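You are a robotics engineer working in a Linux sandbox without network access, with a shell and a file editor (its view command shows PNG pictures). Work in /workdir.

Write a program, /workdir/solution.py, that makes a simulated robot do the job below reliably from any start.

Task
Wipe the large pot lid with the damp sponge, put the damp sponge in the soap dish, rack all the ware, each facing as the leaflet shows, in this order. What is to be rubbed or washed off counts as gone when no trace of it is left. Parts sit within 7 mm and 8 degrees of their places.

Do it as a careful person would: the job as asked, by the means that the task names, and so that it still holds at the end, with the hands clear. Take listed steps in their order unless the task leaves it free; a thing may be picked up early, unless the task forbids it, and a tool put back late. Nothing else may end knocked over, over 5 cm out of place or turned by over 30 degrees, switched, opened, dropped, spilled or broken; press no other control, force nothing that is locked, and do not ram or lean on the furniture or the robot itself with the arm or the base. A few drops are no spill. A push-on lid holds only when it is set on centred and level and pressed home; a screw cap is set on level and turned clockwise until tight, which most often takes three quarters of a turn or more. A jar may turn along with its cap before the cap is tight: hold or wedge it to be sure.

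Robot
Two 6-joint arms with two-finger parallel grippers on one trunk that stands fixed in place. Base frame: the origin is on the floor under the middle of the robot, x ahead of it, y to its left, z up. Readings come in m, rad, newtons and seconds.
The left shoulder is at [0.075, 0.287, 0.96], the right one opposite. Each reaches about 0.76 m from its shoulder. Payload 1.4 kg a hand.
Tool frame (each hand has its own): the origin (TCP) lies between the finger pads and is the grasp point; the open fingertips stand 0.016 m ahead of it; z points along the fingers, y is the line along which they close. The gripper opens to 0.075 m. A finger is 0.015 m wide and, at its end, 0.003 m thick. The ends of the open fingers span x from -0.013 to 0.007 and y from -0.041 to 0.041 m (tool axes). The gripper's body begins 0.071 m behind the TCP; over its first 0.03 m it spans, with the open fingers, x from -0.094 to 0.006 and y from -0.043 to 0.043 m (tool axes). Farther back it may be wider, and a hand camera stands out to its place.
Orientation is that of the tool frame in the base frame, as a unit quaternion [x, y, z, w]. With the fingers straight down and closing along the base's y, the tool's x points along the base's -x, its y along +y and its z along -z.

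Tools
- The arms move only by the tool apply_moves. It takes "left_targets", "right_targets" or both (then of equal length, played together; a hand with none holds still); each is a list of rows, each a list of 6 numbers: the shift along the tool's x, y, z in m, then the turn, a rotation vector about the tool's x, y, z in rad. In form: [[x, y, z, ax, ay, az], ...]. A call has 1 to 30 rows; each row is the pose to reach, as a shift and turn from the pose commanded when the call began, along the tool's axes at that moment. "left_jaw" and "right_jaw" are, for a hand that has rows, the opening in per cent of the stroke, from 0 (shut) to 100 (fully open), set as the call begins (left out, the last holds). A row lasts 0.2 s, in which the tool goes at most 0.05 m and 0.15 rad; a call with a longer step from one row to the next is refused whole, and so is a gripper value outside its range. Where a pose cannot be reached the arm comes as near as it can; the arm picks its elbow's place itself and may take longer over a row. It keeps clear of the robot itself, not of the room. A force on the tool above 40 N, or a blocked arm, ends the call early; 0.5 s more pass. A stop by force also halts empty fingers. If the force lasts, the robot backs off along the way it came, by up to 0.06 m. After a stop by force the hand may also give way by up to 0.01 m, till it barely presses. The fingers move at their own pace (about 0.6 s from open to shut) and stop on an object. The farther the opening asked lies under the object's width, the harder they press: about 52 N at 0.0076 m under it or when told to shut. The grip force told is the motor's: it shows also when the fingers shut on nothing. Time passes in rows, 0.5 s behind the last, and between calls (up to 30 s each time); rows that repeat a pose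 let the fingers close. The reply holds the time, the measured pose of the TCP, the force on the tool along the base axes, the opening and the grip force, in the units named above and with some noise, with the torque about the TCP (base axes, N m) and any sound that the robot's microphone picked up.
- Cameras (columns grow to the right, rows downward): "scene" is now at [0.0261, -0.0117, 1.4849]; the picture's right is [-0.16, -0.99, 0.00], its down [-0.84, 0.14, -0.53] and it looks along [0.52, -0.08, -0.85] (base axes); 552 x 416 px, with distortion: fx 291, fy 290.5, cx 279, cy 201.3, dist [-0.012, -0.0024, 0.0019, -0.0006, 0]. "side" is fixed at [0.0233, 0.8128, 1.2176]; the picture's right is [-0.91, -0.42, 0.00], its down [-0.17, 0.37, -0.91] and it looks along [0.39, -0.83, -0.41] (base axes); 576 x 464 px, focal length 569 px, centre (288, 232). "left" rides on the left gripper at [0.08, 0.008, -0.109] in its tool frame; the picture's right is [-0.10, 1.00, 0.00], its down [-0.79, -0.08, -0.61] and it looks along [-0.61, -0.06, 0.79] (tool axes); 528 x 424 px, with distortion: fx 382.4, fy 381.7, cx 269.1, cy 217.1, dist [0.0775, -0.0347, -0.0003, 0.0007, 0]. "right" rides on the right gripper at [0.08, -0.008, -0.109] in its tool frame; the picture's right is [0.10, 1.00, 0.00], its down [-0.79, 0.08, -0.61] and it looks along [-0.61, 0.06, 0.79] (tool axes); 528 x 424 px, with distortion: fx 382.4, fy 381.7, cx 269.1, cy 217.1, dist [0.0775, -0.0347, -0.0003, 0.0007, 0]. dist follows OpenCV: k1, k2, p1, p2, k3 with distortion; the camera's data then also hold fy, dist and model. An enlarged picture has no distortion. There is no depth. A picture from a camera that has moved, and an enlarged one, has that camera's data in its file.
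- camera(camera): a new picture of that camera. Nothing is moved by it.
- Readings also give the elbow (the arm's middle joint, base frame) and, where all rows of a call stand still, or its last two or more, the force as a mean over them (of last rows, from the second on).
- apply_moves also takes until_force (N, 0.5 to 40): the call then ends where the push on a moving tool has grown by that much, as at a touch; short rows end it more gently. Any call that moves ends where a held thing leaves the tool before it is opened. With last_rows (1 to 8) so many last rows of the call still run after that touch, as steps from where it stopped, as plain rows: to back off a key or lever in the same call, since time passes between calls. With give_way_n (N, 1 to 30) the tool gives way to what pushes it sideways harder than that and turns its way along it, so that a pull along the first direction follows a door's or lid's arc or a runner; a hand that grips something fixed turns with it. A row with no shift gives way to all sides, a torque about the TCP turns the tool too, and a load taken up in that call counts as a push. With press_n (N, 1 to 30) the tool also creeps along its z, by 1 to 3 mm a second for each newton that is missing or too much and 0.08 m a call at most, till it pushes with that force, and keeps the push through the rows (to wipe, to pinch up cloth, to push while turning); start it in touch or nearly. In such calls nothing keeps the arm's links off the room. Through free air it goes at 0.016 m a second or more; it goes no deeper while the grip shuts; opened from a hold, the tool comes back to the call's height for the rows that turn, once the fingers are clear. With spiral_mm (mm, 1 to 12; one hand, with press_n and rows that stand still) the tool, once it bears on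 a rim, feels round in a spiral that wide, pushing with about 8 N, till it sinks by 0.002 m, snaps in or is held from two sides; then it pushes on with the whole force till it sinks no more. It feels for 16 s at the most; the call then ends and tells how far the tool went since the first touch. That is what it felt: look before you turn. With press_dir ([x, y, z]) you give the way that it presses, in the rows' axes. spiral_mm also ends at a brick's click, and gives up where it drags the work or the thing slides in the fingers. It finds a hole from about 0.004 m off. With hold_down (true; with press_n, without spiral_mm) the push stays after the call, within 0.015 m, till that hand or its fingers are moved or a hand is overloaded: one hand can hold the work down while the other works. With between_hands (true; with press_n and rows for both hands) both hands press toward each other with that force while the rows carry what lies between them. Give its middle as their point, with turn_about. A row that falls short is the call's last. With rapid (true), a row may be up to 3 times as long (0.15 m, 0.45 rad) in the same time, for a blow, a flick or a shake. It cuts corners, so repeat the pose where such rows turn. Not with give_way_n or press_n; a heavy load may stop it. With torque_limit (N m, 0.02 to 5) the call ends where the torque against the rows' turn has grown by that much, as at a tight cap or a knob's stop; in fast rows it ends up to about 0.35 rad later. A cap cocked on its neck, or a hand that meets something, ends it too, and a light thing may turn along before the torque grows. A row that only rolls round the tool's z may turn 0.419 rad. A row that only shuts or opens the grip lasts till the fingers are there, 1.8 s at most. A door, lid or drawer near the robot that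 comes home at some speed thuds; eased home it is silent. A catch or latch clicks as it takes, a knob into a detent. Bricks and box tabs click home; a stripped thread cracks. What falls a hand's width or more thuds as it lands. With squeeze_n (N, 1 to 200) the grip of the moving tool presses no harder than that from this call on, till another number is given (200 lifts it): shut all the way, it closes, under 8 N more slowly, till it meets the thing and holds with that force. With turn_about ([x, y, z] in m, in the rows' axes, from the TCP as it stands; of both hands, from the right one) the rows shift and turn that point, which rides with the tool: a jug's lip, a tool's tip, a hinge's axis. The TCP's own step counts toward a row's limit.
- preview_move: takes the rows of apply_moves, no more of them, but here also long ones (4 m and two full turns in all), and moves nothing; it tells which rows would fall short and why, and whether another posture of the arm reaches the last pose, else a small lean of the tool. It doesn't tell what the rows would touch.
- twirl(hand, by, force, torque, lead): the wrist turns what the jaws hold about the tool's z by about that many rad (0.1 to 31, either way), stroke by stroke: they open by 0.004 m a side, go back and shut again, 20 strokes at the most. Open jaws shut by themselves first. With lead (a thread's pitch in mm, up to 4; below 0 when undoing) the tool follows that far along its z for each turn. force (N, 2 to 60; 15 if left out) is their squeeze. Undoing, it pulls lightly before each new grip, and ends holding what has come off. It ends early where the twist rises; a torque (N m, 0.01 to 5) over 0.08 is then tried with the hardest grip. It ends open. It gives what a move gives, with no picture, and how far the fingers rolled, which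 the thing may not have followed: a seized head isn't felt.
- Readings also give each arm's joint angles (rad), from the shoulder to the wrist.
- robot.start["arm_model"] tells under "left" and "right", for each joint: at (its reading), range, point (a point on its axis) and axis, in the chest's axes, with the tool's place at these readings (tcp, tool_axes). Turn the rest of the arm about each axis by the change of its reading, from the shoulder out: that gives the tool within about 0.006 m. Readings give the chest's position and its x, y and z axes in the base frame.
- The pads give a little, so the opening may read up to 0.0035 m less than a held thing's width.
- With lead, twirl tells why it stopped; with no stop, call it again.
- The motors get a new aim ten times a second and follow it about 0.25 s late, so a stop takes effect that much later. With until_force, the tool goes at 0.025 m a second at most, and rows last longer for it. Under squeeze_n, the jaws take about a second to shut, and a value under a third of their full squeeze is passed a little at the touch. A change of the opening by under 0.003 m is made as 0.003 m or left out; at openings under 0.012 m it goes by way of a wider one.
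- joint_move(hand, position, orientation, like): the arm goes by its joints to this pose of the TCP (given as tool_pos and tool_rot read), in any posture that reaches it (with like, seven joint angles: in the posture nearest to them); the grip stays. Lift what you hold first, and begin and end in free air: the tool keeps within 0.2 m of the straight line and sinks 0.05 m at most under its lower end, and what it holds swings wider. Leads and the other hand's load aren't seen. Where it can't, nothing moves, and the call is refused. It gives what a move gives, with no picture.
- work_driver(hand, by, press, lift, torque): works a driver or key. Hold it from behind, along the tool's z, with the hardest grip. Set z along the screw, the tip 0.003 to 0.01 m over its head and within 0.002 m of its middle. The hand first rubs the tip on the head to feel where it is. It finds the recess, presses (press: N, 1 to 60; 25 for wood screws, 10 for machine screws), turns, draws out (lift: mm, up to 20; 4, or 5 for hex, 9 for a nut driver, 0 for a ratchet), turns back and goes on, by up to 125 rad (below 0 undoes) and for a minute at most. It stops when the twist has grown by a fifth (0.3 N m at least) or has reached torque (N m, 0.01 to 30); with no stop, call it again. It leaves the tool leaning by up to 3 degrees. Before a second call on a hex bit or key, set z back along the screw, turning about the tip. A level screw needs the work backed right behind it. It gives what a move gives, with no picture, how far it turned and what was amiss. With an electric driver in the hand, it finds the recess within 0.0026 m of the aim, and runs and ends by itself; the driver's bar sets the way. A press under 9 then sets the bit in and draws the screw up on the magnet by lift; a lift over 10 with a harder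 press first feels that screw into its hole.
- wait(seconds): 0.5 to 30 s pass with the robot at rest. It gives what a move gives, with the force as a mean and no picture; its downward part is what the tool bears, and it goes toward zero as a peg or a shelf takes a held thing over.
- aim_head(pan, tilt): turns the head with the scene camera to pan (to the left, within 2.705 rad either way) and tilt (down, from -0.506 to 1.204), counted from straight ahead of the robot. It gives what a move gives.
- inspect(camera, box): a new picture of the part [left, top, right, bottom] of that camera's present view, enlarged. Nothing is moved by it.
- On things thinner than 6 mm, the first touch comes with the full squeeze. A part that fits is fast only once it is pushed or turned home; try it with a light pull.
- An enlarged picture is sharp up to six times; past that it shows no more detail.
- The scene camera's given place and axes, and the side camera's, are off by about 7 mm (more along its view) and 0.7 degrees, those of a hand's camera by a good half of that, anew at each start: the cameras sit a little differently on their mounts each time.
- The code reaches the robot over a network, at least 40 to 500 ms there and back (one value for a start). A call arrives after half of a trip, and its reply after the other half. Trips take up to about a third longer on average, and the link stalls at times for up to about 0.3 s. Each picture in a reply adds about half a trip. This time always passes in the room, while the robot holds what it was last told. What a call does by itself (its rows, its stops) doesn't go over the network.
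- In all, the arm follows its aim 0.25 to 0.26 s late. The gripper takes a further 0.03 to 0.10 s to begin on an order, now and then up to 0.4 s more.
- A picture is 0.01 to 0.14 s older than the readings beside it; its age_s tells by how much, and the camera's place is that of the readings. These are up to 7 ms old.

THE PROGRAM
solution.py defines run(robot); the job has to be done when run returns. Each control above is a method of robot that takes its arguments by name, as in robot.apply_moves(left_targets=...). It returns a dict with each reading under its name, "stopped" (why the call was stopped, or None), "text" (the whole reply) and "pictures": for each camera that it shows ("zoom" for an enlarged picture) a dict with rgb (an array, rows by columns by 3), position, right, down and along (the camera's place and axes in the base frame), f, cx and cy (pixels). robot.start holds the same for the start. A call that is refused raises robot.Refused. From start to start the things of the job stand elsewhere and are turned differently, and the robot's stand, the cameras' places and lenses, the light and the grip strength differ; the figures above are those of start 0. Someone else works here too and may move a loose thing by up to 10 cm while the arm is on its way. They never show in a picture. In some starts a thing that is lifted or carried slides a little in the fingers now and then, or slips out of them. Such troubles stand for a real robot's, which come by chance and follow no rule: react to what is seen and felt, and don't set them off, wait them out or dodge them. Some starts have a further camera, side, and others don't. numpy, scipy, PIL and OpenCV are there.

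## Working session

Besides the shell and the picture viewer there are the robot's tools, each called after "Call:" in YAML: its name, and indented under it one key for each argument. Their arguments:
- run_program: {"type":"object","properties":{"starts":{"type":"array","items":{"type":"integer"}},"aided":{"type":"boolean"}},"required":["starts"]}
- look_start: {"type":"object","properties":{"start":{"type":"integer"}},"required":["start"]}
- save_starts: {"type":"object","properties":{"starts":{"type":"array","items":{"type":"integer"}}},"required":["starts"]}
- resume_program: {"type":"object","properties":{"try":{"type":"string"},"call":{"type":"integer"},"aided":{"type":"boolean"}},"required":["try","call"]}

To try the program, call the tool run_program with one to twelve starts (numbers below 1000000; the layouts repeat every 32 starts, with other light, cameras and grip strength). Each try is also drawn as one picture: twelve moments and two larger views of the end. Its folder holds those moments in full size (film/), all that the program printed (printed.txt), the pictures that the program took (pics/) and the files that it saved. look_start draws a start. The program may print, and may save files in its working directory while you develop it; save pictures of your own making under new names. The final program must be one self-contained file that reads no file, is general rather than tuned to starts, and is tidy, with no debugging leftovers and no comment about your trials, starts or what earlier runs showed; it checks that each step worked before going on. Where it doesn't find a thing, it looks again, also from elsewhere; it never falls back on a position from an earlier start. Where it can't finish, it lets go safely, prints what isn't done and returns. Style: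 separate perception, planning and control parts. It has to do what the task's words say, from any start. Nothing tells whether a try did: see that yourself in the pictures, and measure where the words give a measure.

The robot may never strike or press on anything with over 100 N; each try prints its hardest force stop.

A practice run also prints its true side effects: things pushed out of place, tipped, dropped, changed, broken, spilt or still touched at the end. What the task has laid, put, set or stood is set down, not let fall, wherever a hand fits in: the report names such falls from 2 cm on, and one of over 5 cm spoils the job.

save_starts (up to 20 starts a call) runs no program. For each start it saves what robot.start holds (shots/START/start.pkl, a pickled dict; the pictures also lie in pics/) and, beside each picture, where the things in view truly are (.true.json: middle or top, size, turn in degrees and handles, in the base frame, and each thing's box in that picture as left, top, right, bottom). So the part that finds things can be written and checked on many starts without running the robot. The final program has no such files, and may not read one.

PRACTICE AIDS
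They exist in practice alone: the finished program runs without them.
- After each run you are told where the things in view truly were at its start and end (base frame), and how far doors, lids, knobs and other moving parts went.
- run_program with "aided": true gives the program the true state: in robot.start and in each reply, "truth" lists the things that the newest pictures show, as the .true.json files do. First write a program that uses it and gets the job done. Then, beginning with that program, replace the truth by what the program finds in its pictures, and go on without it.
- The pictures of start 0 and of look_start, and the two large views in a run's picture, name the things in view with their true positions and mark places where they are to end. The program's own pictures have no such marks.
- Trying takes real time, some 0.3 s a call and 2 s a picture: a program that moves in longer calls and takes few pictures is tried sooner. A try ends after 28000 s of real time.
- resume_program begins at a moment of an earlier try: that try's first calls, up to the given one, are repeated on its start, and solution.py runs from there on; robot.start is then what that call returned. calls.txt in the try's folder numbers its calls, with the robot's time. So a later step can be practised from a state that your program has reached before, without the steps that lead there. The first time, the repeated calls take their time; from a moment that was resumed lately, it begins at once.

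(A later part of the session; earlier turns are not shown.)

View /workdir/pics/m1.png

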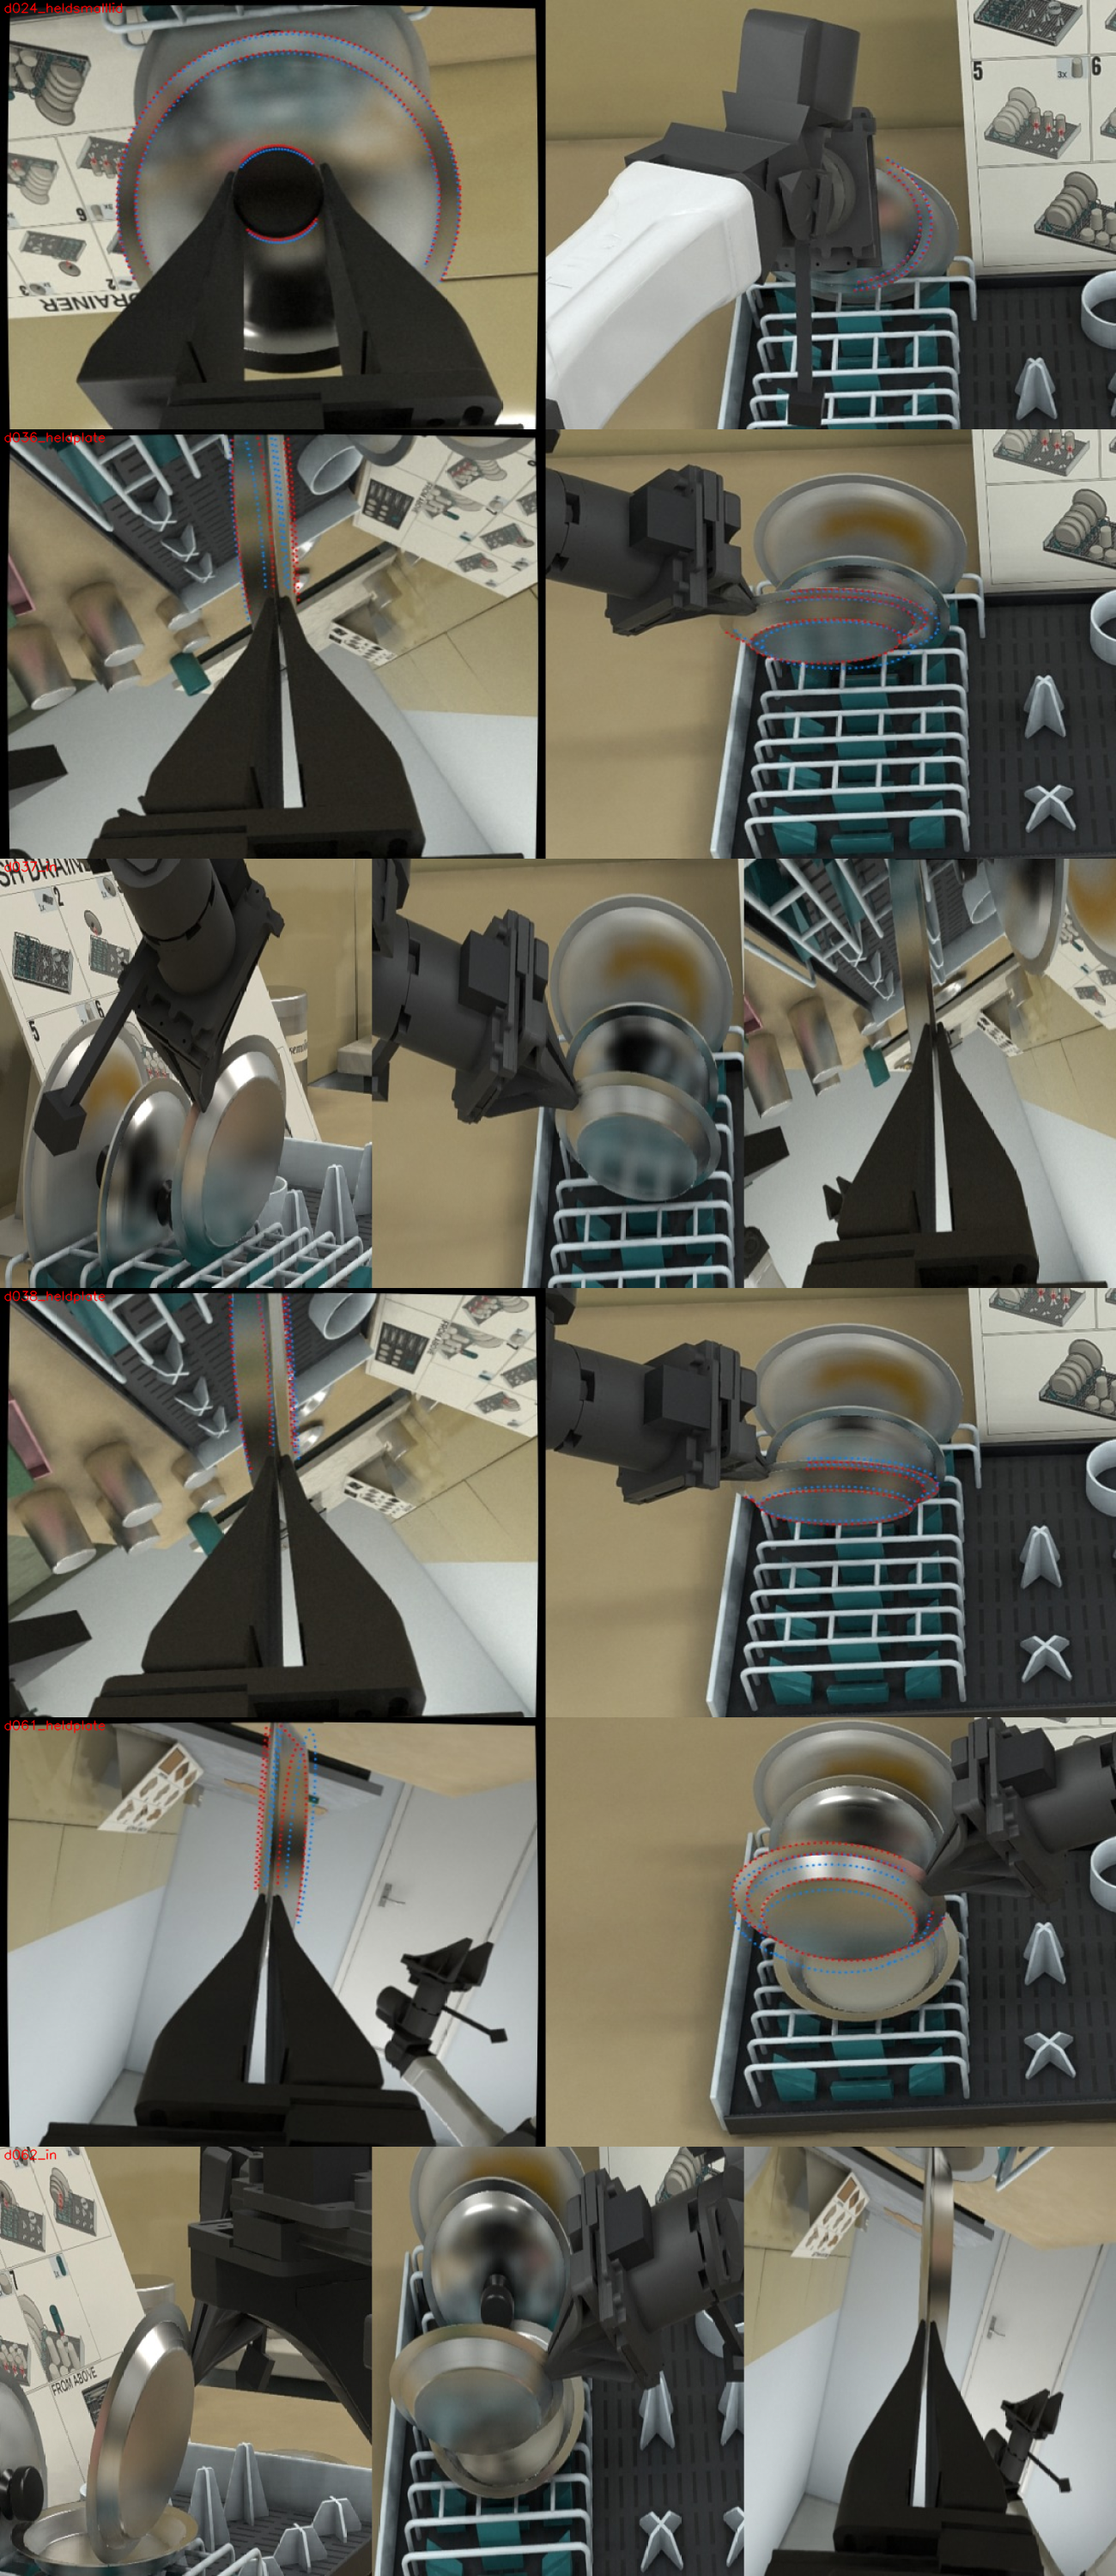

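```bash
cd /workdir && ls && ls src dev && wc -l src/*.py && cat build.sh && cat src/00_geometry.py src/10_models.py
```

```text
__pycache__
build.sh
dev
m.sh
pics
runs
shots
solution.py
src
start0
dev:
__pycache__
a.txt
b.txt
debug.py
dry.py
e1.py
e10.py
e2.py
e3.py
e4.py
e5.py
e6.py
e7.py
e8.py
e9.py
edit.py
fronts.pkl
full.py
gviews.pkl
kin.py
layouts.pkl
mk_mos.py
mkposes.py
mkposes2.py
mos.pkl
occ.npy
off.py
par.py
pinch.py
plan0.py
poses.pkl
poses2.pkl
rack.py
rackm.py
rackonly.py
racks.pkl
sol.py
sol_dry.py
src_ctx5
src_ctx6
surv.py
t1.py
t10.py
t11.py
t12.py
t13.py
t14.py
t15.py
t16.py
t17.py
t18.py
t19.py
t2.py
t20.py
t21.py
t22.py
t23.py
t24.py
t25.py
t26.py
t27.py
t28.py
t29.py
t3.py
t30.py
t31.py
t32.py
t33.py
t34.py
t35.py
t4.py
t5.py
t6.py
t7.py
t8.py
t9.py
u.py
views0.pkl
views1.pkl
vis.py
zooms.pkl

src:
00_geometry.py
10_models.py
20_camera.py
30_things.py
40_kinematics.py
50_planning.py
60_grasps.py
65_strategy.py
70_control.py
80_workplace.py
85_steps.py
90_job.py
   150 src/00_geometry.py
   227 src/10_models.py
   306 src/20_camera.py
   168 src/30_things.py
   128 src/40_kinematics.py
   140 src/50_planning.py
   126 src/60_grasps.py
   224 src/65_strategy.py
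   114 src/70_control.py
   145 src/80_workplace.py
   174 src/85_steps.py
   193 src/90_job.py
  2095 total
#!/bin/bash
# build.sh [experiment.py] : joins src/*.py into solution.py; with an experiment the TRACE lines stay in
cd /workdir; cat src/*.py | grep -v '^ *TRACE(' > dev/sol.py; cp dev/sol.py solution.py
if [ -n "$1" ]; then cat src/*.py dev/debug.py "$1" > solution.py; fi
python3 -m py_compile solution.py
"""Wipe the large pot lid, put the sponge in the soap dish and load the dish drainer.

Parts: geometry, models of the things, perception, kinematics and calibration,
planning, control, and the job itself.  The world frame is the robot's base frame
as the scene camera sees it, lowered so that the table top is z = 0.
"""
from copy import copy
from dataclasses import dataclass, replace
from functools import cached_property

import cv2
import numpy as np
from scipy.spatial.transform import Rotation

# ======================================================================================
# Geometry
# ======================================================================================

X, Y, Z = np.eye(3)
HANDS = ("left", "right")


class Trouble(Exception):
    """A step did not work out as planned."""


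def pose(rotation=None, position=(0.0, 0.0, 0.0)):
    """Homogeneous transforms; both arguments may be stacks."""
    rotation = np.eye(3) if rotation is None else np.asarray(rotation, float)
    position = np.asarray(position, float)
    out = np.zeros(np.broadcast_shapes(rotation.shape[:-2], position.shape[:-1]) + (4, 4))
    out[..., :3, :3], out[..., :3, 3], out[..., 3, 3] = rotation, position, 1.0
    return out


def shift(x, y, z):
    return pose(None, np.stack(np.broadcast_arrays(x, y, z), -1))


def matrix(rotvec):
    rotvec = np.asarray(rotvec, float)
    return Rotation.from_rotvec(rotvec.reshape(-1, 3)).as_matrix().reshape(rotvec.shape + (3,))


def rotvec(rotation):
    return Rotation.from_matrix(rotation.reshape(-1, 3, 3)).as_rotvec().reshape(rotation.shape[:-1])


def spin(axis, angle):
    return pose(matrix(np.multiply.outer(angle, axis)))


def inverse(T):
    back = np.swapaxes(T[..., :3, :3], -1, -2)
    return pose(back, -(back @ T[..., :3, 3:])[..., 0])


def carried(T, points):
    """The points (n, 3) moved by each of the transforms."""
    return np.asarray(points) @ np.swapaxes(T[..., :3, :3], -1, -2) + T[..., None, :3, 3]


def nudged(T, step):
    """T shifted by step[:3] and turned about its own origin by step[3:], in the outer axes."""
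    step = np.asarray(step, float)
    return pose(matrix(step[..., 3:]) @ T[..., :3, :3], T[..., :3, 3] + step[..., :3])


def gap(A, B):
    """The step that nudges B onto A."""
    turn = rotvec(A[..., :3, :3] @ np.swapaxes(B[..., :3, :3], -1, -2))
    return np.concatenate([A[..., :3, 3] - B[..., :3, 3], turn], -1)


def between(A, B, count):
    """Poses on the straight way from A (left out) to B."""
    return nudged(A, np.multiply.outer(np.arange(1, count + 1) / count, gap(B, A)))


def norm(v):
    return np.linalg.norm(v, axis=-1)


def heading(T):
    return np.arctan2(T[..., 1, 0], T[..., 0, 0])


def angle_between(a, b):
    return np.arccos(np.clip((a * b).sum(-1) / (norm(a) * norm(b)), -1.0, 1.0))


def degrees(first, last, step):
    return np.radians(np.arange(first, last + 1e-6, step))


def tool_pose(position, yaw=0.0, lean=0.0, roll=0.0):
    """Fingers down, then leaning by `lean` toward the heading `yaw`, rolled about themselves."""
    down = pose(np.diag([-1.0, 1.0, -1.0]))
    return pose(None, position) @ spin(Z, yaw) @ spin(-Y, lean) @ down @ spin(Z, roll)


def corners(xs, ys, zs):
    return np.array([[x, y, z] for x in xs for y in ys for z in zs], float)


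def circle(radius, z=0.0, count=32, centre=(0.0, 0.0)):
    a = np.arange(count) * 2 * np.pi / count
    return np.c_[centre[0] + radius * np.cos(a), centre[1] + radius * np.sin(a), np.full(count, z)]


def rod(a, b, radius):
    a, b = np.array(a, float), np.array(b, float)
    u = np.cross(b - a, [0.3, 0.5, 0.8])
    v = np.cross(b - a, u)
    ring = circle(radius, 0.0, 12)[:, :2] @ np.array([u / norm(u), v / norm(v)])
    return np.vstack([a + ring, b + ring])


@dataclass
class Solid:
    """A box (three half sizes) or a cylinder about z (radius, half height) at a pose."""
    at: np.ndarray
    half: tuple

    def moved(self, T):
        return Solid(T @ self.at, self.half)

    def distance(self, points):
        p = (points - self.at[:3, 3]) @ self.at[:3, :3]
        if len(self.half) == 2:
            p = np.stack([np.hypot(p[..., 0], p[..., 1]), p[..., 2]], -1)
        d = np.abs(p) - self.half
        return norm(np.maximum(d, 0.0)) + np.minimum(d.max(-1), 0.0)

    def hull(self):
        h = self.half
        if len(h) == 2:
            return carried(self.at, np.vstack([circle(h[0], -h[1], 24), circle(h[0], h[1], 24)]))
        return carried(self.at, corners((-h[0], h[0]), (-h[1], h[1]), (-h[2], h[2])))


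def block(xs, ys, zs):
    spans = np.array([xs, ys, zs], float)
    return Solid(pose(None, spans.mean(1)), tuple(np.abs(spans[:, 1] - spans[:, 0]) / 2))


def drum(radius, low, high, centre=(0.0, 0.0)):
    return Solid(shift(centre[0], centre[1], (low + high) / 2), (radius, (high - low) / 2))


# ======================================================================================
# Models: the drainer, the ware and the hand (m)
# ======================================================================================

# The drainer's frame: origin on the table under its middle, x toward the large lid's slot,
# y toward the wire slots.
TRAY_X, TRAY_Y, TRAY_FLOOR, TRAY_WALL = 0.139, 0.222, 0.0153, 0.0472
SLOT_Y, WIRE_Z, WIRE_RADIUS = 0.121, 0.0629, 0.0021
SLOTS = ((0.1251, 0.1015, 0.093), (0.0641, 0.0384, 0.078), (-0.0011, -0.0247, 0.078),
         (-0.0513, -0.0749, 0.078), (-0.1015, -0.1251, 0.078))  # rear wire, front wire, half length
PEG_YS = (-0.0209, -0.0981, -0.1753)
TALL_PEG, SHORT_PEG = (0.0, 0.022, 0.0071, 0.0653), (-0.0925, 0.0255, 0.012, 0.0374)  # x, foot, tip, top
RING_AT, RING_RADIUS, RING_TOP = (0.0922, -0.0981), 0.0336, 0.0444


def drainer_white_parts():
    """The drainer's white pieces, each as the corners of a convex body."""
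    parts = []
    for k, (rear, front, half) in enumerate(SLOTS):
        for side in (-1, 1):
            bend = [(0.0, WIRE_Z), (half - 0.007, WIRE_Z), (half - 0.002, WIRE_Z - 0.002),
                    (half, WIRE_Z - 0.007), (half, TRAY_FLOOR)]
            for x in (rear, front):
                way = [(x, SLOT_Y + side * y, z) for y, z in bend]
                parts += [rod(a, b, WIRE_RADIUS) for a, b in zip(way, way[1:])]
            if k + 1 < len(SLOTS):
                for y in (SLOT_Y + side * 0.016, SLOT_Y + side * 0.048):
                    parts.append(rod((front, y, WIRE_Z), (SLOTS[k + 1][0], y, WIRE_Z), WIRE_RADIUS))
    for x, foot, tip, top in (TALL_PEG, SHORT_PEG):
        fin = np.vstack([corners((-foot, foot), (-0.0014, 0.0014), (TRAY_FLOOR, TRAY_FLOOR + 0.0045)),
                         corners((-tip, tip), (-0.0014, 0.0014), (top,))])
        parts += [carried(shift(x, y, 0.0) @ spin(Z, a), fin) for y in PEG_YS for a in (-np.pi / 4, np.pi / 4)]
    parts.append(np.vstack([circle(RING_RADIUS, z, 32, RING_AT) for z in (TRAY_FLOOR, RING_TOP)]))
    parts += [corners((0.0, x), (y, y - np.sign(y) * 0.003), (TRAY_FLOOR, TRAY_WALL))
              for x in (-TRAY_X, TRAY_X) for y in (-TRAY_Y, TRAY_Y)]
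    return parts


SKIM = 0.008  # floors count as this much lower, because fingertips are meant to come close to them
DRAINER_WHITE = drainer_white_parts()
DRAINER_DARK = [corners((x, x + 2 * TRAY_X / 3), (y, y + TRAY_Y / 2), (TRAY_FLOOR,))
                for x in np.arange(3) * 2 * TRAY_X / 3 - TRAY_X for y in np.arange(4) * TRAY_Y / 2 - TRAY_Y]
DRAINER_SOLIDS = (
    [block((-TRAY_X, TRAY_X), (-TRAY_Y, TRAY_Y), (0.0, TRAY_FLOOR - SKIM)),
     block((-0.127, 0.127), (SLOT_Y - 0.08, SLOT_Y + 0.08), (0.0, WIRE_Z + WIRE_RADIUS)),
     block((0.099, 0.127), (SLOT_Y - 0.095, SLOT_Y + 0.095), (0.0, WIRE_Z + WIRE_RADIUS)),
     drum(RING_RADIUS, 0.0, RING_TOP, RING_AT)]
    + [block((s * TRAY_X, s * (TRAY_X - 0.003)), (-TRAY_Y, TRAY_Y), (0.0, 0.025)) for s in (-1, 1)]
    + [block((-TRAY_X, TRAY_X), (s * TRAY_Y, s * (TRAY_Y - 0.003)), (0.0, TRAY_WALL)) for s in (-1, 1)]
    + [drum((foot + 2 * tip) / 3, 0.0, top, (x, y)) for x, foot, tip, top in (TALL_PEG, SHORT_PEG) for y in PEG_YS])

KNOB_RADIUS, KNOB_LOW, KNOB_TOP = 0.015, 0.025, 0.037
PLATE_RADIUS, PLATE_HEIGHT, FLANGE_Z = 0.0697, 0.015, 0.0137
DOME_RADIUS, DOME_TOP = 0.205, 0.0157
SPONGE_SIZE, DISH_SIZE, DISH_FLOOR = (0.085, 0.0555, 0.028), (0.119, 0.085, 0.016), 0.002


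@dataclass(eq=False)
class Kind:
    """A sort of thing; its frame is on the table under its middle, as it lies at the start.

    solids: its bulk.  parts: convex bodies that give its outline.  lines: closed edges
    that show within the outline from above.  tint: the name of its colour, at the height `height`.
    """
    name: str
    count: int
    radius: float
    height: float
    tint: str
    solids: list
    parts: list
    lines: list
    round: bool = True


def turned(*profile):
    return np.vstack([circle(radius, z, 48) for radius, z in profile])


def oblong(x, y, z, corner):
    ring = circle(corner, z, 16)
    return ring + np.sign(circle(1.0, 0.0, 16) @ matrix(0.01 * Z).T) * [x / 2 - corner, y / 2 - corner, 0.0]


def lid_kind(name, radius):
    solids = [drum(radius, 0.0, 0.003), drum(radius - 0.015, 0.0, 0.01), drum(radius * 0.55, 0.0, 0.015),
              drum(KNOB_RADIUS, 0.0, KNOB_TOP)]
    parts = [turned((radius, 0.0012)), turned((radius - 0.008, 0.0012), (0.55 * radius, 0.011), (0.015, 0.0155)),
             turned((KNOB_RADIUS, KNOB_LOW), (KNOB_RADIUS, KNOB_TOP))]
    return Kind(name, 1, radius, KNOB_TOP, "black", solids, parts, [turned((radius - 0.008, 0.0012))])


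def cup_kind(name, count, foot, top, height, tint):
    solids = [drum(foot, 0.0, height / 2), drum((foot + 2 * top) / 3, 0.0, height)]
    return Kind(name, count, max(foot, top), height, tint, solids, [turned((foot, 0.0), (top, height))], [turned((top, height))])


def box_kind(name, size, corner, tint, hollow=False):
    x, y, z = size
    solids = [block((-x / 2, x / 2), (-y / 2, y / 2), (0.0, DISH_FLOOR if hollow else z))]
    for s in (-1, 1) if hollow else ():
        solids += [block((s * x / 2, s * (x / 2 - 0.002)), (-y / 2, y / 2), (0.0, z)),
                   block((-x / 2, x / 2), (s * y / 2, s * (y / 2 - 0.002)), (0.0, z))]
    return Kind(name, 1, np.hypot(x, y) / 2, z, tint, solids,
                [np.vstack([oblong(x, y, 0.0, corner), oblong(x, y, z, corner)])], [oblong(x, y, z, corner)], False)


LARGE_LID, SMALL_LID = lid_kind("large lid", 0.085), lid_kind("small lid", 0.07)
PLATE = Kind("plate", 3, PLATE_RADIUS, PLATE_HEIGHT, "any",
             [drum(0.055, 0.0, PLATE_HEIGHT), drum(PLATE_RADIUS, 0.01, PLATE_HEIGHT)],
             [turned((PLATE_RADIUS, 0.0147), (0.061, 0.0125)), turned((0.0505, 0.0), (0.061, 0.0125))],
             [turned((0.0607, 0.0131)), turned((0.0503, 0.0013))])
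TUMBLER = cup_kind("tumbler", 3, 0.0293, 0.0243, 0.084, "steel")
BOWL = cup_kind("bowl", 3, 0.0327, 0.0285, 0.0343, "steel")
CADDY = cup_kind("cutlery cup", 1, 0.0275, 0.0285, 0.09, "teal")
SPONGE = box_kind("sponge", SPONGE_SIZE, 0.009, "green")
DISH = box_kind("soap dish", DISH_SIZE, 0.001, "pink or green", hollow=True)
KINDS = (SPONGE, DISH, LARGE_LID, SMALL_LID, PLATE, TUMBLER, BOWL, CADDY)


@dataclass(eq=False)
class Thing:
    """A thing and its pose in the world; `seat` is the place in the drainer that it has been put in, perhaps askew."""
    kind: Kind
    at: np.ndarray
    seat: "Seat" = None
    askew: bool = False

    @property
    def solids(self):
        return [solid.moved(self.at) for solid in self.kind.solids]

    @property
    def parts(self):
        return [carried(self.at, part) for part in self.kind.parts]


def missing_from(things):
    """The kind of each thing of the job that is not among these."""
    return [kind for kind in KINDS for _ in range(kind.count - sum(thing.kind is kind for thing in things))]


@dataclass(eq=False)
class Seat:
    """A pose that a thing is to take; `ridge` is the height of what surrounds it or goes into it there.

    host: the loose thing that bears it there.  rest: in the drainer, the pose that it settles in when let go.
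    """
    kind: Kind
    at: np.ndarray
    ridge: float = 0.0
    any_way_round: bool = True
    host: Thing = None
    rest: np.ndarray = None

    @property
    def racked(self):
        return self.rest is not None


def seats_in(drainer):
    """Where the leaflet wants the ware, in its order.  Lids and plates sink against the front wires of their slots."""
    places = []
    for kind, (rear, _, _) in zip((LARGE_LID, SMALL_LID, PLATE, PLATE, PLATE), SLOTS):
        foot = shift(rear - 0.0045, SLOT_Y, 0.019)
        upright = shift(0.0, 0.0, kind.radius) @ (spin(Y, np.pi / 2) @ shift(0.0, 0.0, -FLANGE_Z) if kind is PLATE else spin(-Y, np.pi / 2))
        places.append((kind, foot @ upright, WIRE_Z, foot @ shift(0.002, 0.0, -0.0015) @ spin(-Y, np.radians(6)) @ upright))
    for kind, (x, _, _, top) in ((TUMBLER, TALL_PEG), (BOWL, SHORT_PEG)):
        places += [(kind, shift(x, y, TRAY_FLOOR), top, shift(x, y, TRAY_FLOOR)) for y in PEG_YS]
    places.append((CADDY, shift(*RING_AT, TRAY_FLOOR), RING_TOP, shift(*RING_AT, TRAY_FLOOR)))
    return [Seat(kind, drainer @ at, ridge, rest=drainer @ rest) for kind, at, ridge, rest in places]


def seat_in_dish(dish):
    return Seat(SPONGE, dish.at @ shift(0.0, 0.0, DISH_FLOOR), dish.kind.height, host=dish)


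def lies_in(sponge, dish):
    outline_ = carried(inverse(dish.at) @ sponge.at, sponge.kind.lines[0])
    return bool((np.abs(outline_[:, :2]) < np.array(DISH_SIZE[:2]) / 2).all())


def sponge_on_dome(angles, slope):
    """Poses of the sponge, in the large lid's frame, that lie on the dome with one end toward the knob."""
    return (shift(0.0, 0.0, DOME_TOP - DOME_RADIUS) @ spin(Z, angles) @ spin(Y, slope)
            @ shift(0.064 - DOME_RADIUS * slope, 0.0, DOME_RADIUS) @ spin(Z, np.pi))


def seat_on_dome(lid, facing):
    """The sponge at rest on the large lid and the table, on the side of the heading `facing`."""
    return Seat(SPONGE, pose(None, lid.at[:3, 3]) @ sponge_on_dome(facing, np.radians(10)), KNOB_TOP, host=lid)


STROKE, FINGER_TIP = 0.075, 0.016
FINGER_SECTIONS = ((0.016, -0.006, 0.003), (0.008, -0.012, 0.0042), (0.0, -0.018, 0.0055), (-0.016, -0.031, 0.008),
                   (-0.026, -0.05, 0.013), (-0.036, -0.068, 0.018), (-0.048, -0.095, 0.022),
                   (-0.06, -0.095, 0.024), (-0.072, -0.095, 0.024))  # z, x of the slanted edge, thickness


def fingertip_parts(opening):
    """The last 32 mm of both fingers, as the hand's camera sees them."""
    h = opening / 2
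    return [np.array([[0.0054, s * h, 0.016], [-0.0056, s * h, 0.016], [-0.0292, s * h, -0.016], [0.007, s * h, -0.016],
                      [0.0054, s * (h + 0.0029), 0.017], [0.007, s * (h + 0.0079), -0.016]]) for s in (-1, 1)]


def hand_parts(opening):
    """Convex pieces of the fingers and the palm."""
    parts = [corners((-0.096, 0.006), (-0.043, 0.043), (-0.058, -0.09))]
    for s in (-1, 1):
        slabs = [corners((x, 0.007), (s * opening / 2, s * (opening / 2 + t)), (z,)) for z, x, t in FINGER_SECTIONS]
        parts += [np.vstack(slabs[:4]), np.vstack(slabs[3:])]
    return parts


def hand_points(opening):
    """Points on the surface of the hand with its camera, in the tool frame."""
    points = [corners(np.linspace(x, 0.007, 2 + int((0.007 - x) / 0.02)), (s * opening / 2, s * (opening / 2 + t)), (z,))
              for z, x, t in FINGER_SECTIONS for s in (-1, 1)]
    points.append(corners(np.linspace(-0.096, 0.005, 5), np.linspace(-0.043, 0.043, 5), (-0.061, -0.09)))
    points += [circle(0.031, z, 8, (-0.045, 0.0)) for z in (-0.11, -0.135, -0.16, -0.18, -0.2)]
    points.append(corners(np.linspace(0.0, 0.075, 6), (0.0,), (-0.118, -0.128)))
    points.append(corners((0.071, 0.105), (-0.021, 0.0, 0.021), (-0.121,)))
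    points.append(corners((0.088,), (-0.021, 0.0, 0.021), (-0.104, -0.138)))
    return np.vstack(points + [corners((-0.096,), (-0.022, 0.022), (-0.112,))])
```

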